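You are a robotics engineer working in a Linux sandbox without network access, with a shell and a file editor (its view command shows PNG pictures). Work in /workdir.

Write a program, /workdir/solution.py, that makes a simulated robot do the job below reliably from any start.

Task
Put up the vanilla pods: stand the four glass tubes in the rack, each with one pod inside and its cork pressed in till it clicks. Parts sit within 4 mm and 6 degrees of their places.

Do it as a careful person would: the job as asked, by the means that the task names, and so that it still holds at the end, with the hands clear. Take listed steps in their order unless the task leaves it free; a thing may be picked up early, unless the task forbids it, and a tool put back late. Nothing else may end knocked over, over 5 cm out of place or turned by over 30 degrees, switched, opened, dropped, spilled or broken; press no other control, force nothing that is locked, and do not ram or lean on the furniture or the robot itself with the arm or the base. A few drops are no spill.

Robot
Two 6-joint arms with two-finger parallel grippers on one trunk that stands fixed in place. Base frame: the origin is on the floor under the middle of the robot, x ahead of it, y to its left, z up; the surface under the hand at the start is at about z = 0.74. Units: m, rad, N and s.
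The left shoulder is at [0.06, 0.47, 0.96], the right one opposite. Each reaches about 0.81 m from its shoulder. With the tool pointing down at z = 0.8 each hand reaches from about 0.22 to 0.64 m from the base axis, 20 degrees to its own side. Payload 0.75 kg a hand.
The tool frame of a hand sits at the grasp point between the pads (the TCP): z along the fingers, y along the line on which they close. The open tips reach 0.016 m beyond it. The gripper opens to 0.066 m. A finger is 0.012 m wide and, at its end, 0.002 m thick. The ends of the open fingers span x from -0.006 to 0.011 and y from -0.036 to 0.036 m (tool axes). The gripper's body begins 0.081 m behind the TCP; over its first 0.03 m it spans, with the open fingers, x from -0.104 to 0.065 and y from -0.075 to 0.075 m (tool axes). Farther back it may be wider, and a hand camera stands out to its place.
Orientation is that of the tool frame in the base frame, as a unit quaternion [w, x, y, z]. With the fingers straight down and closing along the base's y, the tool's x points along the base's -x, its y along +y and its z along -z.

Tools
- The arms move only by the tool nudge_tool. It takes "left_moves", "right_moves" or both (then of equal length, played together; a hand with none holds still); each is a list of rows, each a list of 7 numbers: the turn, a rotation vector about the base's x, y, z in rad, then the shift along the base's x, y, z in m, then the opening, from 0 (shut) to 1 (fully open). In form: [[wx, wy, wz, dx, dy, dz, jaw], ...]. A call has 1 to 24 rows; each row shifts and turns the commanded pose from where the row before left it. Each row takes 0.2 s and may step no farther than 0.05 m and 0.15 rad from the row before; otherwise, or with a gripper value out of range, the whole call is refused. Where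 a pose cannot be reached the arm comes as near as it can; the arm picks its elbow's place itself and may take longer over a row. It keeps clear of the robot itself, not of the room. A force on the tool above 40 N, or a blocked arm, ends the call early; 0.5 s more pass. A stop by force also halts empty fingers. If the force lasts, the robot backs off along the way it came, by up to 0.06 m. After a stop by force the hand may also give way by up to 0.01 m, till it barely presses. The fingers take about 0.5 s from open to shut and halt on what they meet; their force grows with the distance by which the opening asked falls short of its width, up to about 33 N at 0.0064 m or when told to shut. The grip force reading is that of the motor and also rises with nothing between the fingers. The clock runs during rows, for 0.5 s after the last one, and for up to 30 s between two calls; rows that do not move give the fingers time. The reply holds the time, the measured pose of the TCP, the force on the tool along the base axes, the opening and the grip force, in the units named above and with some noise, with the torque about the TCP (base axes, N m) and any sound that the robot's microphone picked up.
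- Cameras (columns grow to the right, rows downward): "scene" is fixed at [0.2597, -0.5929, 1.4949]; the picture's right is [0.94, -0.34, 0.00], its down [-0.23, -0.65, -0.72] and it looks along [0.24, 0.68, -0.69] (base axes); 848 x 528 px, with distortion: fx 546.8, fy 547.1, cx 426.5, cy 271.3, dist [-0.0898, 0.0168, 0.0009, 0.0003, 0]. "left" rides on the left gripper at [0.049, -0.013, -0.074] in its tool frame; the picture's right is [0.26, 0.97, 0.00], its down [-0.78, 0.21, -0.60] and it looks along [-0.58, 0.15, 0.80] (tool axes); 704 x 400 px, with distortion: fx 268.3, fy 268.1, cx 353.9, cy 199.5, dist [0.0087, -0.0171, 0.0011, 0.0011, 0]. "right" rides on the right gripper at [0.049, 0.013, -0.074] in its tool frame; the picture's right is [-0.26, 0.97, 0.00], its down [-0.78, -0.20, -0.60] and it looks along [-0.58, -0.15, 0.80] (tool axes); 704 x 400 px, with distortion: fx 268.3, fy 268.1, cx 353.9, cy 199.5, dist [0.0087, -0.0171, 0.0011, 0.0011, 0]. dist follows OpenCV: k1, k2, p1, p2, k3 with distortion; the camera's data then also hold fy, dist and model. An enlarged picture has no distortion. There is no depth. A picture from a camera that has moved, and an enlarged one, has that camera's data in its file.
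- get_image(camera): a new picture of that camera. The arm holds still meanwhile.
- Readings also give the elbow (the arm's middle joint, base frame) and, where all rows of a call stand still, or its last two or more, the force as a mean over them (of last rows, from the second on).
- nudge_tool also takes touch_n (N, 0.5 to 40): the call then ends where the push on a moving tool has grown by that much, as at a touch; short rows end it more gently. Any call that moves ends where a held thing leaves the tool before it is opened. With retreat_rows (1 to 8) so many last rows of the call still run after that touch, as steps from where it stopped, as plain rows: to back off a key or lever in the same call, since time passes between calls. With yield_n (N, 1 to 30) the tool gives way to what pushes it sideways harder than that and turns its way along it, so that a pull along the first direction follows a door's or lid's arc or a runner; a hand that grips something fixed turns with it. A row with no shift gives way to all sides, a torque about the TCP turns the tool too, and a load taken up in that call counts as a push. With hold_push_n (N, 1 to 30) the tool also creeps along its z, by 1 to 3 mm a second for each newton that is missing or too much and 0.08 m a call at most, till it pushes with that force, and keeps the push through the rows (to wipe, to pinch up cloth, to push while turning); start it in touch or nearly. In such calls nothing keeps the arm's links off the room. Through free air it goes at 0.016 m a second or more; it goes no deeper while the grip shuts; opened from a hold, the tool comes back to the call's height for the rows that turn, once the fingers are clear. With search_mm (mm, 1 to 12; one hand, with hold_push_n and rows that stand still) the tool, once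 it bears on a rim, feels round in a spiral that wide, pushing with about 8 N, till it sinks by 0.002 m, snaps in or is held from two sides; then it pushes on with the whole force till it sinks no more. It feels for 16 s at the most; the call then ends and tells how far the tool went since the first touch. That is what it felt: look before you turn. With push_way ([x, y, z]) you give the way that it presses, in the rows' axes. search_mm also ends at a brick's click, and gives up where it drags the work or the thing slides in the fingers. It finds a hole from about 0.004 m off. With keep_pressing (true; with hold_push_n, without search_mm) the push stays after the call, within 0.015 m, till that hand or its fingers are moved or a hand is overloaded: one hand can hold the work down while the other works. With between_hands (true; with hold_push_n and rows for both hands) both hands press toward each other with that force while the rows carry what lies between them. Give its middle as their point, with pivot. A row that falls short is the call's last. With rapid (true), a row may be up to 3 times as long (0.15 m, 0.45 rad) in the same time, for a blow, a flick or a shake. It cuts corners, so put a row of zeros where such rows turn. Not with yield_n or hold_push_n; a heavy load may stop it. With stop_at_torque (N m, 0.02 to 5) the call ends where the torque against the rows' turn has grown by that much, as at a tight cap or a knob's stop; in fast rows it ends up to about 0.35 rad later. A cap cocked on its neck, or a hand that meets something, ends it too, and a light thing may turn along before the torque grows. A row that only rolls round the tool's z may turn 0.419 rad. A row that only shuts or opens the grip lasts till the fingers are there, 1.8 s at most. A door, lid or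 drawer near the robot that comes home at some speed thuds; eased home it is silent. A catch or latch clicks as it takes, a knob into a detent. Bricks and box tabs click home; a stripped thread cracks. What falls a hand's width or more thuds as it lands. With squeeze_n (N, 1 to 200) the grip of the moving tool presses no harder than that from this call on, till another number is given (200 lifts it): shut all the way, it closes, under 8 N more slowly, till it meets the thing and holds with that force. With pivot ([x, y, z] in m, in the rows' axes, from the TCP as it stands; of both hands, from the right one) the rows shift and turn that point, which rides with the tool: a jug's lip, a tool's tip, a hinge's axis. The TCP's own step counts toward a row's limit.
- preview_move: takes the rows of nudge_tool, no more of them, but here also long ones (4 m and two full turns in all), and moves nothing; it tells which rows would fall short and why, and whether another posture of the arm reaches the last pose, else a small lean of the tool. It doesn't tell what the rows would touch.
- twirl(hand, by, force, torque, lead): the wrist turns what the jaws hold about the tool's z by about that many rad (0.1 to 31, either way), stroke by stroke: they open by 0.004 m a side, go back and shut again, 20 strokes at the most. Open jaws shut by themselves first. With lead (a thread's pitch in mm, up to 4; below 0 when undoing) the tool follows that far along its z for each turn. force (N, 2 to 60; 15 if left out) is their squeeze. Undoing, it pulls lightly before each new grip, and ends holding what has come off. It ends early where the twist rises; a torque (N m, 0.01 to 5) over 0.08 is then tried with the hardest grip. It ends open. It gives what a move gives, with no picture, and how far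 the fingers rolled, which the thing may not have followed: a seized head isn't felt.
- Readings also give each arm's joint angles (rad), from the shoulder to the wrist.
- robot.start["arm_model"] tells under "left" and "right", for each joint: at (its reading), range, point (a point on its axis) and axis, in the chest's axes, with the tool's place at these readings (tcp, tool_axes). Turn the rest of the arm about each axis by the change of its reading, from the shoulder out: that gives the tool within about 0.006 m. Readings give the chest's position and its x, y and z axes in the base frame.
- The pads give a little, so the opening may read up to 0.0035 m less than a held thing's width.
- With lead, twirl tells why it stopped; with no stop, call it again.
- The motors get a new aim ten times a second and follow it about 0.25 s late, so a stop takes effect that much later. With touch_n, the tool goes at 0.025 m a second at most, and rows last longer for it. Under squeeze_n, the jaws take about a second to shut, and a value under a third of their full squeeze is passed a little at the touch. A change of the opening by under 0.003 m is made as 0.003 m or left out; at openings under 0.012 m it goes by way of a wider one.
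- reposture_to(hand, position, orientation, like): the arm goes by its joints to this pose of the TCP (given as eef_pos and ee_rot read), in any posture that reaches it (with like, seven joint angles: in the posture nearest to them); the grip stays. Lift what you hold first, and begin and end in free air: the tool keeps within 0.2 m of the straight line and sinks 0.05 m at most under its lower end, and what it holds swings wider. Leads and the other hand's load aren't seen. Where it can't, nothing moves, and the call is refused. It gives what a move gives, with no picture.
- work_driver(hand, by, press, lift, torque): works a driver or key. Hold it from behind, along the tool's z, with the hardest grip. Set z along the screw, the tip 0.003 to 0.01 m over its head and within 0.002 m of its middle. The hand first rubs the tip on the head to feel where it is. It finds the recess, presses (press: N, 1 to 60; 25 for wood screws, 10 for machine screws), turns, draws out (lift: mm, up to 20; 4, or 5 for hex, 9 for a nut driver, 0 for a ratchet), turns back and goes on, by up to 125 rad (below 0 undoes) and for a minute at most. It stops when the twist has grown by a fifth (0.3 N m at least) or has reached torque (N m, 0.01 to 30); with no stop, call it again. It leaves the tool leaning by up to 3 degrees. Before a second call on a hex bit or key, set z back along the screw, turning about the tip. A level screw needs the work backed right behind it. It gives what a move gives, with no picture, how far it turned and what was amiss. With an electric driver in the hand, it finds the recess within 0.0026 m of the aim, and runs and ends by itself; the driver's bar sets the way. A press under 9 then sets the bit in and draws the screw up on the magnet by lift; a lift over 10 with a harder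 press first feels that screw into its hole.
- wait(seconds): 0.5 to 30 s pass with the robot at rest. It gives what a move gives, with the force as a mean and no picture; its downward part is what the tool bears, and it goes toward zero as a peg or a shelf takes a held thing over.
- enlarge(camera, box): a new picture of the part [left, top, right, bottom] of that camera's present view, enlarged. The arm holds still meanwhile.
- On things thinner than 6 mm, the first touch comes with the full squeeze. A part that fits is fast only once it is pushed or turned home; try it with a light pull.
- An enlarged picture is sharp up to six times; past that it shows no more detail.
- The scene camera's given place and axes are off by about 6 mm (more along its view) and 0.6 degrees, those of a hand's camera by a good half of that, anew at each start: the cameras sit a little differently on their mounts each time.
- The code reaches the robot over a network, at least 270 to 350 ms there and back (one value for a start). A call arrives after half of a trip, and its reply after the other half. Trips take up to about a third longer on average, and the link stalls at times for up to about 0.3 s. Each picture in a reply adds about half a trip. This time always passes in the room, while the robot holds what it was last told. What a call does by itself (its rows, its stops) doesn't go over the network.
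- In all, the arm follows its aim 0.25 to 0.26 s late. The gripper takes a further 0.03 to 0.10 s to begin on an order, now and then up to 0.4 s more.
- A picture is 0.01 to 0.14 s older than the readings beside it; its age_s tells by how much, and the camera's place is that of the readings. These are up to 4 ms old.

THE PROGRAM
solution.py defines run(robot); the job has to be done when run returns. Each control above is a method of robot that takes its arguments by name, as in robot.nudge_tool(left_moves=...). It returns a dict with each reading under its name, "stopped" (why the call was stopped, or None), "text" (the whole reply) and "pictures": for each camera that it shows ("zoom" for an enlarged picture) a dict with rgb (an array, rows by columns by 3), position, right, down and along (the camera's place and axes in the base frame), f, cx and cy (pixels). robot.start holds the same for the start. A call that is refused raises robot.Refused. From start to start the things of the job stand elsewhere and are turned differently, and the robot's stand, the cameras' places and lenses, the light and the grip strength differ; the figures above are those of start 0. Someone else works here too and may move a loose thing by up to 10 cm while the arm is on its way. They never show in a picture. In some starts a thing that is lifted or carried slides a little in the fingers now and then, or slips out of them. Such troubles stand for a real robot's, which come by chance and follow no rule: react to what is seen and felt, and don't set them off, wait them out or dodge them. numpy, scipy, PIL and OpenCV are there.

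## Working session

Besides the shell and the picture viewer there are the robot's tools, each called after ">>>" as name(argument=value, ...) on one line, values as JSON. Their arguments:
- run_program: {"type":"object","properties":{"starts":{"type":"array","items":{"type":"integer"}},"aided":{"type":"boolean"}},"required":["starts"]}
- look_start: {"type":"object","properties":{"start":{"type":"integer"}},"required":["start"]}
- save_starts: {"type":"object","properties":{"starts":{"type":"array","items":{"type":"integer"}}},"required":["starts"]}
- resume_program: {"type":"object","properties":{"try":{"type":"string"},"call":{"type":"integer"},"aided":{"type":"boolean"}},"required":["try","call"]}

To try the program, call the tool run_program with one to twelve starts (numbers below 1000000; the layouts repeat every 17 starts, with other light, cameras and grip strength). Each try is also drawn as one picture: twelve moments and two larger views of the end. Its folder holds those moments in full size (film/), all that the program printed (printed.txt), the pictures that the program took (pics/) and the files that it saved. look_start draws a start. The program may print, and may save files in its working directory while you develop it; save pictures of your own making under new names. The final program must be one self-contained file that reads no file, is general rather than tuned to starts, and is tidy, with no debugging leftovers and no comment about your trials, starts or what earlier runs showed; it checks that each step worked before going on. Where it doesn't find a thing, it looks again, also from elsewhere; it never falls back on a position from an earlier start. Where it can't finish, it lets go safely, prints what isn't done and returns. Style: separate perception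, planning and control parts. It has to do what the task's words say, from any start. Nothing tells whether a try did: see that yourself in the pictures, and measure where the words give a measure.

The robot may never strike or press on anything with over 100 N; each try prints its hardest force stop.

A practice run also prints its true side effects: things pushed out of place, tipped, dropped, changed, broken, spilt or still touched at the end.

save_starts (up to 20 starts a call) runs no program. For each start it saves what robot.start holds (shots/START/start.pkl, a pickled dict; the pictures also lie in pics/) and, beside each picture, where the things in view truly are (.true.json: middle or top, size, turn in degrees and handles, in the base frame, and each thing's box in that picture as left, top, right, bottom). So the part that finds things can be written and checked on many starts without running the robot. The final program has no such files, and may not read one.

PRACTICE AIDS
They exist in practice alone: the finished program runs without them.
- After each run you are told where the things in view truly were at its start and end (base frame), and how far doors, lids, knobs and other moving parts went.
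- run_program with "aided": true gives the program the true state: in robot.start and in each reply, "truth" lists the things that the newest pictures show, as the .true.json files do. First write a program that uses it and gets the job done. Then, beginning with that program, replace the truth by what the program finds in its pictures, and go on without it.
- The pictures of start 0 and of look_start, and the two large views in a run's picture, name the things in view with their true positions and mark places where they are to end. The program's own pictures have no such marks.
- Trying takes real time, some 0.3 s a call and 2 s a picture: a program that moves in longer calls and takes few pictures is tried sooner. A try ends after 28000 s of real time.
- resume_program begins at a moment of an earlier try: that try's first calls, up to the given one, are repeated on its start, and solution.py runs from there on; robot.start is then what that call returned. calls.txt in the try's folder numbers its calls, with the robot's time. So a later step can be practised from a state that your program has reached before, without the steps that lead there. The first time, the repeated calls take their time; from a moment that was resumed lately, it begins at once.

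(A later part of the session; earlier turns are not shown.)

```bash
cd /workdir; cat src/c_plan.py
```

```text
# =============================================================================
# Planning: clearance, paths, grasps, viewpoints, the way of the rack
# =============================================================================

def block(pose, low, high):
    """A solid: inverse pose of its middle, half sizes, and whether it is round."""
    low, high = np.array(low, float), np.array(high, float)
    return inverse(pose @ shift((low + high) / 2)), (high - low) / 2, False


def cylinder(pose, radius, low, high):
    return inverse(pose @ shift((low + high) / 2 * UP)), np.array([radius, (high - low) / 2]), True


def part_solids(kind, pose):
    half = LENGTH[kind] / 2
    if kind == "cork":
        return [cylinder(pose, RADIUS[kind], 0, half), cylinder(pose, PLUG_RADIUS, -half, 0)]
    return [cylinder(pose, RADIUS[kind], -half, half)]


def fixture_solids(name, place, bare=False):
    """The solids of a fixture; `bare` leaves out the lips of its rests and its rings."""
    pose = flat_pose(*place)
    if name == "rack":
        return [block(pose, (-a, -b, TABLE), (a, b, top))
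                for (a, b), top in ((RACK_FOOT_HALF, BOARD_TOP), (RACK_BLOCK_HALF, RACK_TOP))]
    a, b = BOARD_HALF[name]
    solids = [block(pose, (-a, -b, TABLE), (a, b, BOARD_TOP))]
    if name == "tube board":
        return solids + [block(pose, (x - 0.005, -0.11, TABLE), (x + 0.005, 0.11, TABLE + (0.015 if bare else 0.024)))
                         for x in (-0.054, 0.054)]
    solids += [block(pose, (x - 0.004, -0.09, TABLE), (x + 0.004, 0.09, TABLE + (0.021 if bare else 0.027)))
               for x in (0.0, 0.07)]
    return solids + [cylinder(pose @ shift([-0.09, y, 0]), 0.0135, TABLE, TABLE + 0.022) for y in HOLES if not bare]


def arm_solids(arm, q, opening):
    tool, bones = arm.tool(q), arm.bones(q)
    solids = [block(tool, piece.min(0), piece.max(0)) for piece in hand_pieces(opening)[2:]]
    for side, (near, far) in itertools.product((-1, 1), ((0.016, -0.005), (-0.005, -0.03), (-0.03, -0.078))):
        corners = np.vstack([finger_slice(side, opening, z) for z in (near, far)])
        solids.append(block(tool, corners.min(0), corners.max(0)))
    return solids + [cylinder(axis_pose(a, b - a), 0.045, -0.045, np.linalg.norm(b - a) + 0.035)
                     for a, b in zip(bones, bones[1:])]


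TABLE_TOP = block(np.eye(4), (-2, -2, -1), (2, 2, TABLE))
LEAFLET = [block(np.eye(4), (0.73, -0.2, -1), (2, 0.32, 0.79)), block(np.eye(4), (0.765, -0.2, -1), (2, 0.4, 1.03))]
ROOM = [TABLE_TOP, *LEAFLET,
        block(np.eye(4), (-2, -2, -1), (0.20, 2, 0.835)),  # the robot's stand
        block(np.eye(4), (0.85, -2, -1), (2, 2, 3)),       # window
        block(np.eye(4), (-2, 0.66, -1), (2, 2, 3))]       # wall


def world_solids(world, without=()):
    """The room, the fixtures and the parts, but for the parts and fixture names left out."""
    solids = list(ROOM)
    for name, place in world.fixtures.items():
        if name not in without:
            solids += fixture_solids(name, place)
    for part in world.loose:
        if part not in without:
            solids += part_solids(part.kind, part.pose)
    for hole, kinds in enumerate(world.filled):
        for kind in kinds & {"tube", "cork"}:
            solids += part_solids(kind, world.seat(kind, hole))
    return solids


def gap(points, solids):
    """Signed distance from each point to the nearest solid."""
    flat = points.reshape(-1, 3).astype(np.float32).T
    nearest = np.full(flat.shape[1], 1.0, np.float32)
    for pose, half, is_round in solids:
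        local = np.abs(pose[:3, :3].astype(np.float32) @ flat + pose[:3, 3:].astype(np.float32))
        if is_round:
            local = np.stack([np.sqrt(local[0] ** 2 + local[1] ** 2), local[2]])
        local -= half[:, None].astype(np.float32)
        outside = np.sqrt((np.maximum(local, 0) ** 2).sum(0))
        np.minimum(nearest, outside + np.minimum(local.max(0), 0), out=nearest)
    return nearest.reshape(points.shape[:-1])


def clearance(arm, q, opening, solids, held=None):
    """Least room left round the arm in each posture; far from the fingertips more is asked for."""
    points = np.vstack(hand_pieces(opening))
    padding = np.clip(-0.1 * points[:, 2], 0, 0.008)
    bulk = points[:, 2] < -0.07
    tool, bones = arm.tool(q), arm.bones(q)
    hand = carry(tool, points)
    room = (gap(hand, solids) - padding).min(-1)
    share = np.linspace(0, 1, 8)[:, None]
    forearm = bones[..., 1:2, :] * (1 - share) + bones[..., 2:, :] * share
    room = np.minimum(room, gap(forearm, solids).min(-1) - 0.045)
    own = np.linalg.norm(hand[..., bulk, None, :] - forearm[..., None, 2:6, :], axis=-1).min((-1, -2))
    room = np.where(own < 0.05, np.minimum(room, own - 0.05), room)
    if held is not None:
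        half, radius = LENGTH[held.kind] / 2, RADIUS[held.kind]
        core = spine(held.kind, 12) * (1 - radius / half)
        room = np.minimum(room, gap(carry(tool @ held.pose, core), solids).min(-1) - radius)
    return room


def joint_line(a, b, step=0.05):
    return np.linspace(a, b, int(np.abs(b - a).max() / step) + 2)


def tool_line(arm, start, goal, step=0.005):
    """Postures that take the tool straight from one pose to another."""
    spin = turn_between(start, goal)
    count = int(max(distance(start, goal) / step, np.linalg.norm(spin) / 0.06)) + 2
    share = np.linspace(0, 1, count)[:, None]
    poses = twist(share * np.r_[0, 0, 0, spin]) @ start
    poses[:, :3, 3] = start[:3, 3] + share * (goal[:3, 3] - start[:3, 3])
    return arm.solve(poses)


def plan_path(arm, start, goal, opening, solids, held=None):
    """Corner postures of a free path, or None. It keeps 3 cm off things except near its ends."""
    ends = np.array([start, goal])
    end_room = clearance(arm, ends, opening, solids, held)
    end_points = arm.tool(ends)[:, :3, 3]

    def is_free(a, b):
        line = joint_line(a, b)
        away = np.linalg.norm(arm.tool(line)[:, None, :3, 3] - end_points, axis=-1)
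        needed = np.minimum(0.03, (end_room - 0.003 + 0.15 * away).min(-1))
        return all((clearance(arm, line[k::4], opening, solids, held) >= needed[k::4]).all()
                   for k in (2, 0, 1, 3) if k < len(line))

    if is_free(start, goal):
        return [goal]
    random = np.random.default_rng(0)
    between = start + random.choice([0, 0, 0.3, 0.5, 0.7, 1, 1], (400, 1)) * (goal - start)
    offsets = random.normal(0, 0.05, (400, 3)) + random.uniform(0.02, 0.2, (400, 1)) * UP
    vias = np.vstack([arm.solve(shift(offsets) @ arm.tool(between)),
                      between + random.normal(0, 0.3, (400, 6))])
    vias = vias[joint_margin(vias) > 0]
    vias = vias[clearance(arm, vias, opening, solids, held) > 0.035]
    weights = np.array([3, 3, 2, 1, 1, 0.5])
    length = sum(np.linalg.norm((vias - end) * weights, axis=1) for end in ends)
    from_start, to_goal = [], []
    for via in vias[np.argsort(length)][:120]:
        first, second = is_free(start, via), is_free(via, goal)
        if first and second:
            return [via, goal]
        pairs = [(via, b) for b in to_goal[:3]] if first else [(a, via) for a in from_start[:3] if second]
        for a, b in pairs:
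            if is_free(a, b):
                return [a, b, goal]
        from_start += [via] * first
        to_goal += [via] * second
    return None


@dataclass(frozen=True)
class Handling:
    """How a kind of part is taken and put in place."""
    heights: tuple     # places along its axis where it may be gripped, the best first
    angles: tuple      # degrees between the fingers and the part's downward direction
    best_angle: float
    depth: float       # how far beyond the TCP its axis is held
    opening: float     # of the fingers, to take it and to let it go
    squeeze: float
    release: float     # height of its middle when it is let go; None: with the fingers at the mouth
    entry: float       # height of its middle when it is about to enter


HANDLING = {
    "tube": Handling((0.02, 0.03, 0.005), tuple(range(65, 120, 5)), 90, 0.005, 0.042, 20,
                     SEAT["tube"], RACK_TOP + LENGTH["tube"] / 2),
    "pod": Handling((0.05, 0.018, -0.005), tuple(range(50, 131, 5)), 80, 0.009, 0.024, 8,
                    None, MOUTH + LENGTH["pod"] / 2),
    "cork": Handling((0.0065,), tuple(range(0, 153, 8)), 20, 0.007, 0.044, 30,
                     MOUTH, MOUTH + LENGTH["cork"] / 2)}
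HOVER = 0.015    # gap under a part that waits above its place
STANDOFF = 0.06  # from where the open hand goes straight to a part


def grip_pose(kind, height, angle, flip):
    """Tool poses in the frame of a part that they grip across its axis."""
    return (shift(np.multiply.outer(height, UP)) @ turn(1, np.pi - np.radians(angle))
            @ turn(2, np.pi * flip) @ shift([-PAD_X, 0, -HANDLING[kind].depth]))


def station_cost(arm, tools, stages):
    """Cost of working at each tool pose; infinite where it cannot be done.

    A stage is (world shift, shift along the fingers, opening, solids, held part, room wanted).
    """
    cost = np.zeros(len(tools))
    postures = [arm.solve(shift(lift) @ tools @ shift(advance * UP)) for lift, advance, *_ in stages]
    for q in postures:
        margin = joint_margin(q)
        jump = np.abs(q - postures[0]).max(-1)
        cost = np.maximum(cost, np.where((margin > 0) & (jump < 1.2), np.exp(-np.abs(margin) / 0.15), np.inf))
    for q, (_, _, opening, solids, held, wanted) in zip(postures, stages):
        live = np.isfinite(cost)
        if live.any():
            carried = held and Part(held.kind, np.broadcast_to(held.pose, tools.shape)[live])
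            room = clearance(arm, q[live], opening, solids, carried)
            cost[live] += np.where(room > 0, 2 * np.maximum(0, 1 - room / wanted) ** 2, np.inf)
    return cost


def pick_cost(arm, tools, kind, solids):
    opening, none = HANDLING[kind].opening, np.zeros(3)
    return station_cost(arm, tools, [
        (none, 0, opening, solids, None, 0.006), (none, -0.02, opening, solids, None, 0.006),
        (none, -STANDOFF, opening, solids, None, 0.015), (0.06 * UP, 0, opening, solids, None, 0.015)])


def release_height(kind, in_hand):
    """Height of a part's middle when it is let go in its place."""
    if HANDLING[kind].release is not None:
        return np.full(in_hand.shape[:-2], HANDLING[kind].release)
    tips = carry(inverse(in_hand), finger_slice(1, 0, 0.016))
    roots = carry(inverse(in_hand), finger_slice(1, 0, -0.022))
    return MOUTH + 0.006 - np.minimum(tips[..., 2], roots[..., 2]).min(-1)


def rise(held, gap):
    """How far a held part is above where it is let go, when there is a gap between it and its hole."""
    return HANDLING[held.kind].entry + gap - release_height(held.kind, held.pose)


def place_poses(world, kind, hole, in_hand, spin):
    """Tool poses that hold a part where it is let go, turned about the vertical by the spins."""
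    x, y, _ = world.seat(kind, hole)[:3, 3]
    return shift(np.multiply.outer(release_height(kind, in_hand), UP)) @ flat_pose(x, y, spin) @ inverse(in_hand)


def place_cost(arm, tools, held, solids):
    none, lift, width = np.zeros(3), np.multiply.outer(rise(held, HOVER), UP), 2 * RADIUS[held.kind]
    return station_cost(arm, tools, [
        (none, 0, width + 0.012, solids, None, 0.008), (none, -0.025, width + 0.012, solids, None, 0.008),
        (none, -STANDOFF, width + 0.012, solids, None, 0.015), (lift, 0, width, solids, held, 0.012)])


def grips_for(kind):
    """Candidate grips, as tool poses in the part's frame, and what each one costs."""
    handling = HANDLING[kind]
    rank, angle, flip = grid(range(len(handling.heights)), handling.angles, (0, 1))
    cost = 0.5 * rank + ((angle - handling.best_angle) / (25 if kind == "tube" else 70)) ** 2
    return grip_pose(kind, np.array(handling.heights)[rank], angle, flip), cost


def best_picks(arm, world, part, grips):
    """For each grip, the best tool pose that takes the part with it, and its cost."""
    tools = part.pose @ turn(2, SPINS) @ grips[:, None]
    cost = pick_cost(arm, tools.reshape(-1, 4, 4), part.kind, world_solids(world, [part])).reshape(tools.shape[:2])
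    cost += 6 * tools[..., 2, 1] ** 2 + 5 * max(0.0, 0.45 - part.score)
    for miss in world.misses:
        cost += 2 / (1 + (((tools - miss) / [1, 1, 1, 0.03]) ** 2).sum((-1, -2)))
    return tools[np.arange(len(grips)), cost.argmin(1)], cost.min(1)


def best_places(arm, world, kind, hole, in_hand, solids):
    """For each pose in the hand, the best tool pose that puts the part in place, and its cost."""
    held = np.repeat(in_hand, len(SPINS), 0)
    tools = place_poses(world, kind, hole, held, np.tile(SPINS, len(in_hand)))
    cost = place_cost(arm, tools, Part(kind, held), solids).reshape(len(in_hand), -1)
    return tools.reshape(cost.shape + (4, 4))[np.arange(len(in_hand)), cost.argmin(1)], cost.min(1)


def plan_transfer(arm, world, part, hole):
    """Cost and pick pose of the best way to bring a loose part straight to its place."""
    grips, cost = grips_for(part.kind)
    picks, picking = best_picks(arm, world, part, grips)
    cost = cost + picking
    live = np.isfinite(cost)
    if live.any():
        cost[live] += best_places(arm, world, part.kind, hole, inverse(grips[live]),
                                  world_solids(world, [part]))[1]
    return cost.min(), picks[cost.argmin()]


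def lying_poses(kind):
    """Poses in which a part may be laid on the free table, and the grip's turns about its axis."""
    x, y, heading = grid((0.28, 0.34, 0.40), (-0.32, -0.24, -0.16, 0.22, 0.32, 0.42), SPINS[::4])
    return shift((TABLE + RADIUS[kind] + 0.001) * UP) @ flat_pose(x, y, heading) @ turn(1, np.pi / 2)


def level_grips(arm, poses, kind, grips, solids):
    """Tool poses [pose, grip] that hold lying parts from above, and their costs."""
    tools = poses[:, None] @ turn(2, np.array([0, np.pi]))[:, None, None] @ grips
    tools = np.where((tools[0, ..., 2, 2] < tools[1, ..., 2, 2])[..., None, None], tools[0], tools[1])
    return tools, pick_cost(arm, tools.reshape(-1, 4, 4), kind, solids).reshape(tools.shape[:2])


def plan_laying(arm, world, kind, grips, hole):
    """For each grip, the tool pose and cost of laying a part down where it is easy to bring to its hole."""
    solids = world_solids(world)
    poses = lying_poses(kind)
    poses = poses[gap(carry(poses, spine(kind, 5)), solids[1:]).min(-1) > RADIUS[kind] + 0.025]
    tools, cost = level_grips(arm, poses, kind, grips, solids)
    later, onward = grips_for(kind)
    onward = onward + best_places(arm, world, kind, hole, inverse(later), solids)[1]
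    live = np.isfinite(onward)
    onward = (level_grips(arm, poses, kind, later[live], solids)[1] + onward[live]).min(1, initial=8.0)
    cost += onward[:, None]
    return tools[cost.argmin(0), np.arange(len(grips))], cost.min(0)


def plan_relay(arm, world, part, hole):
    """Cost and pick pose of the best way to lay an awkward part down anew."""
    grips = grips_for(part.kind)[0]
    picks, cost = best_picks(arm, world, part, grips)
    live = np.isfinite(cost)
    if live.any():
        cost[live] += plan_laying(arm, world, part.kind, grips[live], hole)[1]
    return cost.min(), picks[cost.argmin()]


def plan_press(arm, world, hole):
    """Cost and tool pose of the best way to set the shut fingertips on top of a cork."""
    lean, heading, roll = grid(np.radians([0, 10, 20, 30, 40]), SPINS[::2], SPINS[::4])
    top = world.seat("cork", hole) @ shift(LENGTH["cork"] / 2 * UP)
    tools = top @ turn(2, heading) @ turn(1, np.pi - lean) @ turn(2, roll) @ shift(-FINGERTIP)
    solids = world_solids(world)
    cost = station_cost(arm, tools, [(0.008 * UP, 0, 0.0, solids, None, 0.002), (STANDOFF * UP, 0, 0.0, solids, None, 0.02)])
    cost += 4 * lean ** 2 + 3 * tools[:, 2, 0] ** 2
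    return cost.min(), tools[cost.argmin()]


RACK_GOAL = np.array([0.385, 0.025, -0.22])  # where both hands reach over all holes
RACK_SLACK = np.array([0.03, 0.04, 0.28])
RACK_GYRATION = 0.059


def rack_offset(places):
    """How far the rack is from its goal; up to one is near enough."""
    offset = places - RACK_GOAL
    offset[..., 2] = (offset[..., 2] + np.pi / 2) % np.pi - np.pi / 2
    return np.linalg.norm(offset / RACK_SLACK, axis=-1)


def trail(place, handles, paths, steering):
    """Places of the rack as a point of its long axis is drawn along each path and steered by so many rad a metre."""
    yaws = [np.full(len(paths), place[2])]
    for step in np.diff(paths, axis=1).transpose(1, 2, 0):
        across = step[1] * np.cos(yaws[-1]) - step[0] * np.sin(yaws[-1])
        yaws.append(yaws[-1] + across * handles / (handles ** 2 + RACK_GYRATION ** 2) + steering * np.hypot(*step))
    yaws = np.array(yaws).T
    return np.dstack([paths - handles[:, None, None] * np.dstack([np.cos(yaws), np.sin(yaws)]), yaws])


def drag_routes(world, count=16000):
    """Handles, rack places and costs of ways to slide the rack toward its goal, the best first."""
    random, place = np.random.default_rng(0), world.fixtures["rack"]
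    kinds = np.column_stack(grid([-0.092, -0.06, -0.03, 0.0, 0.03, 0.06, 0.092], [0.5, 1.0]))
    group = random.integers(len(kinds), size=count)
    handles, extent = kinds[group].T
    start = place[:2] + np.outer(handles, [np.cos(place[2]), np.sin(place[2])])
    goal = RACK_GOAL[:2] + np.outer(handles * random.choice([-1, 1], count), [1, RACK_GOAL[2]])
    end = start + extent[:, None] * (goal - start) + random.normal(0, 0.025, (count, 2))
    bend = (start + end) / 2 + random.normal(0, 0.25, (count, 2)) * np.linalg.norm(end - start, axis=1)[:, None]
    share = np.linspace(0, 1, 13)[:, None]
    paths = (1 - share) ** 2 * start[:, None] + 2 * share * (1 - share) * bend[:, None] + share ** 2 * end[:, None]
    steering = random.uniform(-4, 4, count)
    places = trail(place, handles, paths, steering)
    length = np.linalg.norm(np.diff(paths, axis=1), axis=2).sum(1)
    cost = (rack_offset(places[:, -1]) ** 2 + 2 * length + 0.3 * np.abs(np.diff(places[..., 2])).sum(1)
            + 0.03 * steering ** 2)

    def leading(number):
        return np.concatenate([np.argsort(np.where(group == k, cost, np.inf))[:number] for k in range(len(kinds))])

    live = leading(200)
    cost[np.setdiff1d(np.arange(count), live)] = np.inf
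    outline = carry(flat_pose(*places[live].transpose(2, 0, 1)), rectangle_edges(RACK_FOOT_HALF, TABLE + 0.006, 7)[0])
    fixed = world_solids(World(world.fixtures), ["rack"])[1:]
    parts = [solid for part in world.loose for solid in part_solids(part.kind, part.pose)]
    for solids, weight in ((fixed, 10.0), (parts, 0.5)):
        room = gap(outline, solids).min(-1)
        cost[live] += weight * np.clip((np.minimum(room[:, :1], 0.015) - room) / 0.015, 0, 2).max(1) ** 2
    return [(handles[k], places[k], cost[k]) for k in sorted(leading(6), key=cost.__getitem__)]


def plan_drag(arms, world):
    """Arm, rack places and tool poses that slide the rack nearer, gripped across its block; or None."""
    lean, flip = grid(np.radians(np.arange(-70, 71, 10)), (0, np.pi))
    best, lowest = None, rack_offset(world.fixtures["rack"]) ** 2 + 0.5
    around = world_solids(World(world.fixtures, world.loose), ["rack"])
    own = world_solids(World({"rack": world.fixtures["rack"]}, [], world.filled))
    for (handle, places, cost), arm in itertools.product(drag_routes(world), arms):
        if cost > lowest or rack_offset(places[-1]) > rack_offset(places[0]) - 0.5:
            continue
        grips = (shift([handle, 0, RACK_TOP - 0.014]) @ turn(1, np.pi - lean) @ turn(2, flip)
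                 @ shift([-PAD_X, 0, -0.008]))
        tools = flat_pose(*places.T) @ grips[:, None]
        q = arm.solve(np.concatenate([tools, tools[:, [0, -1]] @ shift(-STANDOFF * UP)], 1))
        margin = joint_margin(q).min(1)
        total = cost + 0.3 * lean ** 2 + np.exp(-np.abs(margin) / 0.1)
        total[(margin < 0.04) | (np.abs(np.diff(q[:, :-2], axis=1)).max((1, 2)) > 0.5)] = np.inf
        for k in np.argsort(total)[:4]:
            if (total[k] < lowest and clearance(arm, q[k], FULL_OPENING, around).min() > 0.008
                    and clearance(arm, q[k, [0, -2]], FULL_OPENING, own).min() > -0.003):
                best, lowest = (arm, places, tools[k]), total[k]
    return best


def sight(eye, points, solids):
    """Whether each of the points is in plain sight of each eye [..., 3]."""
    way = eye[..., None, :] - points
    steps = np.minimum(0.022 + 0.012 * np.arange(24) * (1 + np.arange(24) / 16),
                       np.linalg.norm(way, axis=-1, keepdims=True))
    rays = points[:, None] + unit(way)[..., None, :] * steps[..., None]
    return gap(rays, solids).min(-1) > 0.002


def framed(arm, q, points):
    """Whether each of the points is in the picture of the hand's camera, and not behind its fingers."""
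    in_tool = carry(inverse(arm.tool(q)), points)
    in_camera, way = carry(inverse(arm.mount), in_tool), in_tool - arm.mount[:3, 3]
    return (np.abs(in_camera[..., :2]) < [1.2, 0.68] * in_camera[..., 2:]).all(-1) & (way[..., 0] > -0.48 * way[..., 2])


def plan_views(arm, q, points, solids, steepness, random):
    """Postures from which a hand's camera sees the points; each two in a row look from different sides."""
    middle = points.mean(0)
    reach, heading, slope, roll = grid((0.16, 0.21, 0.26, 0.32), SPINS[::2], np.radians([12, 25, 38, 52, 66]), SPINS[::4])
    gaze = shift(middle) @ turn(2, heading) @ turn(1, np.pi / 2 + slope) @ turn(2, roll) @ shift(-np.outer(reach, UP))
    postures = arm.solve(gaze @ turn(1, 0.22) @ shift(-arm.mount[:3, 3]))
    live = np.flatnonzero(joint_margin(postures) > 0.05)
    live = live[clearance(arm, postures[live], 0.0, solids) > 0.035]
    postures, heading = postures[live], heading[live]
    seen = framed(arm, postures, points) & sight(gaze[live, :3, 3], points, solids)
    cost = (4 * reach[live] + 2 * (slope[live] - steepness) ** 2 + 6 * (1 - seen.mean(1))
            + random.uniform(0, 0.3, len(live)))
    travel = np.abs(postures[:, None] - postures).max(-1)
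    pairs = ((cost + 0.15 * np.abs(postures - q).max(1))[:, None] + cost + 0.15 * travel
             + 3 * np.cos(heading[:, None] - heading) ** 2 + 9 * (travel == 0))
    chosen = []
    for _ in range(min(3, len(live) // 2)):
        pair = list(np.unravel_index(pairs.argmin(), pairs.shape))
        pairs[pair], pairs[:, pair] = np.inf, np.inf
        chosen += pair
    return postures[chosen]


WORK_AREA = box_points(np.linspace(0.2, 0.73, 8), np.linspace(-0.52, 0.65, 14), [TABLE])
SURVEY_AREAS = [box_points(np.linspace(x - 0.14, x + 0.14, 3), np.linspace(y - 0.2, y + 0.2, 4), [TABLE + 0.02])
                for x in (0.57, 0.34) for y in (0.43, 0.07, -0.29)]


def plan_rest(arm, eye):
    """A folded posture that hides little of the table from the eye."""
    postures = np.radians([[yaw, -45, 132, 0, 72, 0] for yaw in (0, 25, -20, 50, -45, -75)])
    postures = postures[clearance(arm, postures, FULL_OPENING, world_solids(World())) > 0.02]
    seen = [sight(eye, WORK_AREA, arm_solids(arm, q, FULL_OPENING)).mean() for q in postures]
    return postures[np.argmax(np.array(seen) - 0.01 * np.abs(postures[:, 0]))]


# Postures, in degrees, from which each hand's camera sees the boards and the rack in varied ways.
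CALIBRATION_POSTURES = {
    "left": [[-19, -14, 146, 90, 33, 60], [3, 53, 40, 38, 86, 156], [7, 32, 79, 49, 66, 141],
             [47, 33, 81, -37, 56, 69], [44, 4, 128, -63, 29, 86], [22, 46, 48, -14, 101, -17],
             [15, 44, 67, 54, 77, -53], [37, 43, 48, -13, 84, -158], [65, 36, 80, -57, 76, -115],
             [63, 20, 95, -63, 48, -112]],
    "right": [[-10, -11, 140, 60, 47, -74], [27, 49, 51, 33, 70, -160], [43, 1, 105, -21, 38, -141],
              [60, 51, 33, -36, 80, -146], [50, 37, 49, -35, 86, -163], [72, 43, 58, -59, 76, -100],
              [28, 55, 46, 59, 63, 48], [12, 48, 57, 64, 77, 99], [76, 48, 55, -46, 68, 87],
              [60, 17, 112, -64, 39, 93]]}
```

```bash
cd /workdir; cat src/b_parts.py
```

```text
CHANCE_FIT = 0.3  # how well a stroke fits a picture where there is no part
FAINT_FIT, FAIR_FIT, CLEAR_FIT = 0.1, 0.2, 0.3  # scores of whole parts


def flanks(heights, radii):
    """Strokes along both sides of a turned body, in the frame whose x axis faces the eye."""
    ends = np.column_stack([np.zeros(len(heights)), np.broadcast_to(radii, len(heights)), heights])
    side = ends[:-1, None] + np.linspace(0.15, 0.85, 3)[:, None] * np.diff(ends, axis=0)[:, None]
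    return np.vstack([side, side[:, ::-1] * [1, -1, 1]])


def arcs(height, radius, count, span=np.pi):
    """Strokes round a circle; the middle of the span faces the eye."""
    angles = span * ((2 * np.arange(count)[:, None] + np.linspace(0.3, 1.7, 3)) / count - 1)
    return np.stack([radius * np.cos(angles), radius * np.sin(angles), np.full_like(angles, height)], -1)


class Outline:
    """How a kind of part looks.

    `edges` are pairs of strokes, of three points each, and their weight. `faces` are
    points on its surface with their usual tone, the spread of that tone, and a weight.
    """

    SLOPES = np.radians(np.arange(-90, 91, 3))

    def __init__(self, kind, edges, faces):
        self.kind = kind
        self.strokes = np.vstack([strokes for strokes, _ in edges])
        self.points = np.vstack([self.strokes.reshape(-1, 3)] + [face[0].reshape(-1, 3) for face in faces])
        self.tones, self.spreads, face_weights = (np.array([face[k] for face in faces for _ in range(face[0].size // 3)])
                                                  for k in (1, 2, 3))
        edge_weights = np.concatenate([np.full(len(strokes), weight) for strokes, weight in edges])
        self.weights = np.array([self.weights_from(slope, edge_weights, face_weights) for slope in self.SLOPES])

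    def weights_from(self, slope, edge_weights, face_weights):
        """Weights for an eye at a slope: nothing for what the part hides, less for strokes that coincide."""
        if self.kind != "cork":
            return np.r_[edge_weights, face_weights]
        rays = self.points[:, None] + np.outer(np.arange(0.002, 0.03, 0.001), [np.cos(slope), 0, np.sin(slope)])
        body = [cylinder(np.eye(4), *size) for size in ((0.0134, 0.0004, 0.0115), (0.012, 0, 0.0128),
                                                        (0.0084, -0.0105, 0), (0.007, -0.0128, 0))]
        edge_free, face_free = np.split(gap(rays, body).min(1) > 0, [3 * len(self.strokes)])
        flat = self.strokes @ np.array([[0, 1, 0], [-np.sin(slope), 0, np.cos(slope)]]).T
        way = flat[:, 2] - flat[:, 0]
        lengths = edge_weights * edge_free.reshape(-1, 3).all(1) * np.linalg.norm(way, axis=1) / 0.006
        apart = (flat[:, None, 1] - flat[:, 1]) @ [1, 1j] / (unit(way) @ [1, 1j] + 1e-9)[:, None]
        same = np.exp(-(apart.real / 0.004) ** 2 - (apart.imag / 0.002) ** 2) * (unit(way) @ unit(way).T) ** 2
        return np.r_[lengths / np.maximum(same @ lengths / (lengths + 1e-9), 1), face_weights * face_free]

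    def project(self, view, poses):
        """Pixels and depths of the points for each pose, and the weights of what the view shows."""
        eye = np.einsum("nji,nj->ni", poses[:, :3, :3], view.pose[:3, 3] - poses[:, :3, 3])
        heading, slope = np.arctan2(eye[:, 1], eye[:, 0]), np.arcsin(unit(eye)[:, 2])
        points = carry(poses @ turn(2, heading), self.points)
        if self.kind == "pod":
            points += poses[:, None, :3, 1] * pod_bow(self.points[:, 2])[:, None]
        pixels, depth = view.project(points)
        edges, faces = np.split(view.shows(pixels, depth), [3 * len(self.strokes)], 1)
        shown = np.hstack([edges.reshape(len(poses), -1, 3).all(2), faces])
        return pixels, depth, shown * self.weights[np.rint(np.degrees(slope) / 3 + 30).astype(int)]

    def evidence(self, view, poses, reach):
        """For each pose, how well each stroke and face point fits the view, from 0 to 1, and their weights."""
        pixels, depth, weights = self.project(view, poses)
        image, edges = part_maps(view, reach * view.focal / max(np.median(depth[0]), 0.05))
        strokes, faces = np.split(pixels, [3 * len(self.strokes)], 1)
        strokes = strokes.reshape(len(poses), -1, 3, 2)
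        x, y = np.moveaxis(unit(strokes[:, :, 2] - strokes[:, :, 0]), -1, 0)
        found = view.lookup(edges, strokes).mean(2)
        return np.hstack([1.6 * (found[..., 0] * (y * y - x * x) - found[..., 1] * 2 * x * y),
                          likeness(view.lookup(image, faces), self.tones, self.spreads)]), weights


def likeness(tones, usual, spread):
    return np.exp(-0.5 * (((tones - usual) / spread) ** 2).sum(-1))


LABEL_TONE = (5.1, 0.06, 0.27), (0.4, 0.09, 0.12)
POD_TONE = (4.05, 0.4, 0.38), (0.35, 0.15, 0.18)
HEAD_TONE = (4.55, 0.6, 0.8), (0.55, 0.13, 0.25)
PLUG_TONE = (4.55, 0.43, 0.82), (0.55, 0.1, 0.2)


@functools.cache
def outline(kind):
    if kind == "tube":
        half, label, glass = LENGTH[kind] / 2, 0.0123, 0.011
        return Outline(kind, [(flanks(np.linspace(-half, LABEL[0], 6), glass), 0.8),
                              (flanks([LABEL[1], half], glass), 0.8), (flanks(LABEL, label), 2.5),
                              (arcs(LABEL[0], label, 3, 1.3), 1.0), (arcs(LABEL[1], label, 3, 1.3), 1.0),
                              (arcs(-half, glass, 6), 0.4), (arcs(half, glass, 6), 0.4)],
                       [(np.vstack([arcs(z, label, 2, 1.0) for z in np.linspace(*LABEL, 7)[1::2]]), *LABEL_TONE, 0.3)])
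    if kind == "pod":
        heights = np.linspace(-0.5, 0.5, 13) * LENGTH[kind]
        tips = np.array([[[0, y, z] for y in (-0.0007, 0, 0.0007)] for z in heights[[0, -1]]])
        return Outline(kind, [(flanks(heights, np.interp(heights, *POD_PROFILE)), 1.0), (tips, 1.5)],
                       [(np.linspace(-0.065, 0.065, 18)[:, None] * UP, *POD_TONE, 0.5)])
    return Outline(kind, [(flanks([0.0005, 0.0115], 0.014), 1.0), (flanks([-0.0105, -0.0005], 0.009), 1.0),
                          (arcs(0.013, 0.0126, 10), 0.7), (arcs(0.0115, 0.014, 10), 1.0),
                          (arcs(0.0, 0.014, 10), 1.0), (arcs(-0.013, 0.0076, 6), 1.0),
                          (arcs(-0.0005, 0.009, 6), 0.7)],
                   [(np.vstack([arcs(0.013, 0.009, 3), arcs(0.013, 0.004, 1), arcs(0.0, 0.0118, 3),
                                arcs(0.006, 0.014, 2, 1.2)]), *HEAD_TONE, 0.4),
                    (np.vstack([arcs(-0.013, 0.0045, 2), arcs(-0.007, 0.009, 1, 1.2)]), *PLUG_TONE, 0.4)])


def part_maps(view, blur):
    """The picture's tones and edges, blurred by about so many pixels.

    An edge is the doubled angle of its normal, as a vector that is the longer the clearer the edge is.
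    """
    level = max(0, round(2 * np.log2(blur / 0.8)))
    if level not in view.maps:
        blur = 0.8 * 2 ** (level / 2)
        image = cv2.GaussianBlur(view.tones(), (0, 0), blur)
        dx, dy = (cv2.Sobel(image, -1, *order, scale=blur / 8) for order in ((1, 0), (0, 1)))
        xx, yy, xy = (cv2.transform(product, np.array([[0.65, 1.2, 0.5]])) for product in (dx * dx, dy * dy, dx * dy))
        scale = 0.65 * (xx + yy) + 1.3 * cv2.GaussianBlur(xx + yy, (0, 0), 2.5 * blur) + 0.03 ** 2
        view.maps[level] = image, np.dstack([(xx - yy) / scale, 2 * xy / scale])
    return view.maps[level]


def scoring(views, kind, reach, prior=lambda poses: 0):
    """A function that tells the evidence for a part at each of some poses; edges count within the reach."""
    def score(poses):
        values = np.zeros(len(poses))
        for view, chunk in itertools.product(views, np.array_split(np.arange(len(poses)), len(poses) // 2000 + 1)):
            fits, weights = outline(kind).evidence(view, poses[chunk], reach)
            values[chunk] += ((fits - CHANCE_FIT) * weights).sum(1)
        return values + prior(poses)
    return score


def rated(views, kind, pose):
    """The part with a score from 0 to 1, which is high where enough is shown and edges and colours fit all round."""
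    model = outline(kind)
    fits, weights = (np.vstack(column) for column in zip(*[model.evidence(view, pose[None], 0.0007) for view in views]))
    edges, colours = ((np.sqrt(np.clip(fit, 0, 1)) * weight).sum() / (weight.sum() + 0.5)
                      for fit, weight in zip(*[np.split(each, [len(model.strokes)], 1) for each in (fits, weights)]))
    share = weights.sum(1).max() / model.weights.sum(1).mean()
    return Part(kind, pose, float(edges ** 2 * colours ** 0.7 * min(1.0, 0.4 + share)))


def improve(score, pose, spread):
    """The pose near the given one with the best score; the spread is along and about its own axes."""
    return pose @ twist(climb(lambda rows: score(pose @ twist(rows)), np.zeros(6), spread, 5, 100)[0])


def leading_poses(score, poses, kind, count):
    """The best poses that differ clearly from each other."""
    values, ends = score(poses), carry(poses, spine(kind, 2))
    chosen = []
    for _ in range(count):
        chosen.append(values.argmax())
        values[np.linalg.norm(ends - ends[chosen[-1]], axis=-1).max(-1) < 0.009] = -np.inf
    return poses[chosen]


def fit_part(views, kind, starts, prior):
    """The pose that fits best, from any of the starts."""
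    fits = []
    for pose in starts:
        for reach, spread in ((0.001, 0.002), (0.0006, 0.0007)):
            score = scoring(views, kind, reach, prior)
            if kind == "pod":
                pose = leading_poses(score, pose @ turn(2, SPINS[::4]), kind, 1)[0]
            pose = improve(score, pose, [spread] * 3 + [1.5 * spread / LENGTH[kind]] * 2 + [0.3 * (kind == "pod")])
        fits.append(pose)
    return leading_poses(score, np.array(fits), kind, 1)[0]


def doubt(misses, spread):
    """Cost of misses that are mostly within the spread, but now and then far beyond it."""
    return 1.5 * np.log1p((misses / spread) ** 2).reshape(len(misses), -1).sum(1)


def resting(kind, fixtures):
    """Prior of a loose part: it lies on the table or on a fixture; a cork often stands on an end."""
    supports = [TABLE_TOP] + [solid for name, place in fixtures.items()
                              for solid in fixture_solids(name, place, bare=True)]
    if kind != "cork":
        radius = RADIUS[kind] if kind == "tube" else max(POD_PROFILE[1])
        return lambda poses: -doubt(gap(carry(poses, spine(kind, 20)), supports).reshape(-1, 2, 10).min(2) - radius, 0.0015)
    rims = np.vstack([radius * circle(12) + height * UP
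                      for height, radius in ((0.013, 0.0126), (0.011, 0.014), (0.0, 0.014), (-0.013, 0.0076))])
    return lambda poses: (-doubt(gap(carry(poses, rims), supports).min(1) - 0.0005, 0.002)
                          + 1.5 * np.exp((poses[:, 2, 2] ** 2 - 1) / 0.01))


def colour_spots(views, kind, area):
    """Points of the area (corners) where a kind's colour stands out, each with the view that shows it best."""
    xs, ys = (np.arange(area[:, k].min(), area[:, k].max(), 0.002) for k in (0, 1))
    points = box_points(xs, ys, [TABLE + 0.026]).reshape(len(xs), len(ys), 3)
    tones, blur = {"tube": ([LABEL_TONE], 2.5), "pod": ([POD_TONE], 1.5), "cork": ([HEAD_TONE, PLUG_TONE], 3.5)}[kind]
    blobs = []
    for view in views:
        pixels, depth = view.project(points)
        seen = view.lookup(part_maps(view, 1)[0], pixels)
        like = np.max([likeness(seen, *tone) for tone in tones], 0) * view.shows(pixels, depth)
        blobs.append(cv2.GaussianBlur(like, (0, 0), blur) - cv2.GaussianBlur(like, (0, 0), 3 * blur))
    best = np.max(blobs, 0)
    peaks = np.argwhere((best > 0.04) & (best == cv2.dilate(best, np.ones((11, 11)))))
    peaks = peaks[np.argsort(-best[tuple(peaks.T)])][:40]
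    return [(points[i, j], views[np.argmax([blob[i, j] for blob in blobs])]) for i, j in peaks]


def cork_poses(middles):
    """Corks turned every way, at each of the points."""
    tilt, heading = np.radians([(tilt, heading) for tilt in (0, 30, 64, 90, 120, 150, 180)
                                for heading in range(0, 360, 15 if tilt % 180 else 360)]).T
    return (shift(middles)[:, None] @ turn(2, heading) @ turn(1, tilt)).reshape(-1, 4, 4)


def spot_poses(kind, spot):
    """Poses that a part whose colour shows at the spot may have."""
    if kind == "cork":
        return cork_poses(spot + box_points(*[np.arange(-0.008, 0.009, 0.004)] * 2, [-0.006]))
    near = np.array([-0.0035, 0.0, 0.0035])
    heights, asides = (np.mean(LABEL) + near, near) if kind == "tube" else (np.arange(-0.05, 0.051, 0.01), [0.0])
    heading, height, aside = grid(np.radians(np.arange(0, 360, 4)), heights, asides)
    return shift(spot) @ turn(2, heading) @ turn(1, np.pi / 2) @ shift(np.column_stack([0 * aside, aside, -height]))


def look_alikes(kind, pose, eye):
    """Poses that look much the same from the eye: nearer or farther, and pitched."""
    ray = unit(pose[:3, 3] - eye)
    depth, pitch = grid(np.arange(-0.06, 0.031, 0.002), [0.0] if kind == "cork" else np.radians(np.arange(-36, 37, 3)))
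    poses = twist(np.outer(pitch, np.r_[0, 0, 0, unit(np.cross(ray, pose[:3, 2]))])) @ pose
    poses[:, :3, 3] = pose[:3, 3] + np.outer(depth, ray)
    return poses


def fit_loose(views, kind, pose, prior):
    """The loose part near a pose, whichever way round it lies."""
    views = views_of(views, pose)
    if kind == "cork":
        poses = cork_poses(pose[:3, 3] + box_points(*[(-0.004, 0.0, 0.004)] * 3))
        others = leading_poses(scoring(views, kind, 0.0013, prior), poses, kind, 5)
    else:
        others = [pose @ turn(0, np.pi)]
    return rated(views, kind, fit_part(views, kind, [pose, *others], prior))


def find_loose(views, kind, fixtures, area, guesses=()):
    """Loose parts of a kind in the area, the clearest first; `guesses` are poses where they may be."""
    prior, rough = resting(kind, fixtures), []
    for spot, view in colour_spots(views, kind, area):
        poses = spot_poses(kind, spot)
        values = scoring([view], kind, 0.0016)(poses)
        rough.append((values.max(), poses[values.argmax()], view))
    starts = list(guesses)
    for _, pose, view in sorted(rough, key=lambda entry: -entry[0])[:10 - len(guesses)]:
        spread = [0.0015, 0.0015, 0.005 if kind == "pod" else 0.002] + [0.004 / LENGTH[kind]] * 2 + [0.5]
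        poses = look_alikes(kind, improve(scoring([view], kind, 0.001), pose, spread), view.pose[:3, 3])
        starts.append(poses[scoring(views_of(views, pose), kind, 0.001, prior)(poses).argmax()])
    found = []
    for part in sorted((fit_loose(views, kind, pose, prior) for pose in starts), key=lambda part: -part.score):
        if part.score > FAIR_FIT and not any(overlap(part, other) for other in found):
            found.append(part)
    return found


def views_of(views, pose):
    """The views that hold the place of a pose."""
    margins = [np.abs(view.project(pose[None, :3, 3])[0][0] / view.size - 0.5).max() for view in views]
    return [view for view, margin in zip(views, margins) if margin <= max(0.5, min(margins))]


def overlap(a, b):
    """Whether two parts of a kind are in truth the same one."""
    apart = np.linalg.norm(carry(a.pose, spine(a.kind, 21))[:, None] - carry(b.pose, spine(b.kind, 21)), axis=-1)
    return (apart.min(1) < 0.005 + RADIUS[a.kind]).mean() > 0.25


def refit_loose(views, part, fixtures):
    """A loose part as seen anew near where it was, or None."""
    parts = find_loose(views, part.kind, fixtures, surround(part, 0.03), [part.pose])
    return next((each for each in parts if each.score > CLEAR_FIT and distance(each.pose, part.pose) < 0.03), None)


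def refit_held(views, held, tool):
    """A held part as it truly sits in the fingers, where it may have slid and turned; or None."""
    kind, centre = held.kind, np.array([PAD_X, 0, HANDLING[held.kind].depth])
    gripped, play = carry(inverse(held.pose), centre[None])[0, 2] * UP, 0.002 / LENGTH[kind]

    def prior(poses):
        in_hand = inverse(tool) @ poses
        slid = carry(in_hand, gripped[None])[:, 0] - carry(held.pose, gripped[None])
        turned = np.linalg.norm(in_hand[:, :3, 2] - held.pose[:3, 2], axis=1)
        return -doubt(np.column_stack([slid / 0.004, in_hand[:, 1, 2] / play, turned / (1.5 * play)]), 1)

    angles = np.arange(-180, 180, 12) if kind == "cork" else np.arange(-45, 46, 2.5)
    angle, along, across, aside = grid(np.radians(angles), np.linspace(-0.15, 0.15, 11) * max(LENGTH[kind], 0.06),
                                       np.arange(-0.006, 0.007, 0.003), [-0.003, 0, 0.003])
    poses = tool @ shift(centre) @ turn(1, angle) @ shift(-centre) @ held.pose
    poses[:, :3, 3] += (along[:, None] * poses[:, :3, 2] + aside[:, None] * tool[:3, 1]
                        + across[:, None] * np.cross(tool[:3, 1], poses[:, :3, 2]))
    starts = [tool @ held.pose, *leading_poses(scoring(views, kind, 0.0013, prior), poses, kind, 3)]
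    part = rated(views, kind, fit_part(views, kind, starts, prior))
    return Part(kind, inverse(tool) @ part.pose, part.score) if part.score > FAINT_FIT else None


def fit_seated(views, kind, seat):
    """A tube or cork that stands upright at its seat or a little beside it."""
    def prior(poses):
        return -0.5 * (((poses[:, :3, 3] - seat[:3, 3]) / [0.003, 0.003, 0.002]) ** 2).sum(1)

    place = np.zeros(3)
    for reach, spread in ((0.0016, 0.003), (0.001, 0.0012), (0.0006, 0.0006)):
        score = scoring(views, kind, reach, prior)
        place = climb(lambda rows: score(shift(rows) @ seat), place, [spread] * 3, 3, 80)[0]
    return rated(views, kind, shift(place) @ seat)


def register_on_tube(view, seat):
    """Shift a view's pose so that it shows a standing tube right at its seat. Returns whether that worked."""
    tube = fit_seated([view], "tube", seat)
    view.pose = seat @ inverse(tube.pose) @ view.pose
    return tube.score > 0.15


def pod_shadow(view, seat):
    """How much darker than beside it the darkest line down a standing tube is; None if too little is shown."""
    way = view.pose[:3, 3] - seat[:3, 3]
    across = unit(np.cross(UP, way))
    low, high = grid(*[np.arange(-0.008, 0.0081, 0.001)] * 2)
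    share = np.linspace(0, 1, 16)
    aside = (np.outer(low, 1 - share) + np.outer(high, share))[..., None] + [-0.005, -0.0012, 0.0012, 0.005]
    heights = RACK_TOP + 0.008 + 0.066 * share - seat[2, 3]
    pixels, depth = view.project(seat[:3, 3] + aside[..., None] * across + heights[:, None, None] * UP)
    shown = view.shows(pixels, depth).all((0, 2))
    if shown.sum() < 10 or abs(unit(way)[2]) > 0.8:
        return None
    light = view.lookup(part_maps(view, 0.0006 * view.focal / depth.mean())[0], pixels[:, shown])[..., 0]
    darker = np.minimum(light[..., 0], light[..., 3]) - np.maximum(light[..., 1], light[..., 2])
    return float(np.median(darker, 1).max())


def find_contents(views, world, hole):
    """What a hole holds. Less evidence is asked for what is known to be there."""
    known, views = world.filled[hole], views_of(views, world.seat("tube", hole))
    tube, cork = (fit_seated(views, kind, world.seat(kind, hole)) for kind in ("tube", "cork"))
    if tube.score < (0.05 if "tube" in known else 0.15):
        return set()
    shadows = [shadow for shadow in (pod_shadow(view, tube.pose) for view in views) if shadow is not None]
    has_pod = max(shadows) > (0.08 if "pod" in known else 0.2) if shadows else "pod" in known
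    has_cork = cork.score > (0.12 if "cork" in known else 0.3)
    return {"tube"} | ({"pod"} if has_pod else set()) | ({"cork"} | known & {"click"} if has_cork else set())


def mask_views(views, world):
    """Note in the views what the rack, its tubes and the leaflet hide of the table."""
    tubes = [block(world.seat("tube", hole), (-0.013, -0.013, -0.08), (0.013, 0.013, 0.098))
             for hole, kinds in enumerate(world.filled) if kinds]
    for view, solid in itertools.product(views, [fixture_solids("rack", world.fixtures["rack"])[1], *LEAFLET, *tubes]):
        view.hide_behind(solid)
    return views


def update_world(world, views, held_kinds):
    """Find what is in each hole, and as many loose parts as are neither there nor held."""
    for view in views:
        view.hide_behind(fixture_solids("rack", world.fixtures["rack"])[1])
    world.filled = [find_contents(views, world, hole) for hole in range(len(HOLES))]
    mask_views(views, world)
    known, world.loose = world.loose, []
    for kind in KINDS:
        count = sum(kind not in kinds for kinds in world.filled) - held_kinds.count(kind)
        guesses = [part.pose for part in known if part.kind == kind]
        if count > 0:
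            world.loose += find_loose(views, kind, world.fixtures, WORK_AREA, guesses)[:count]
```

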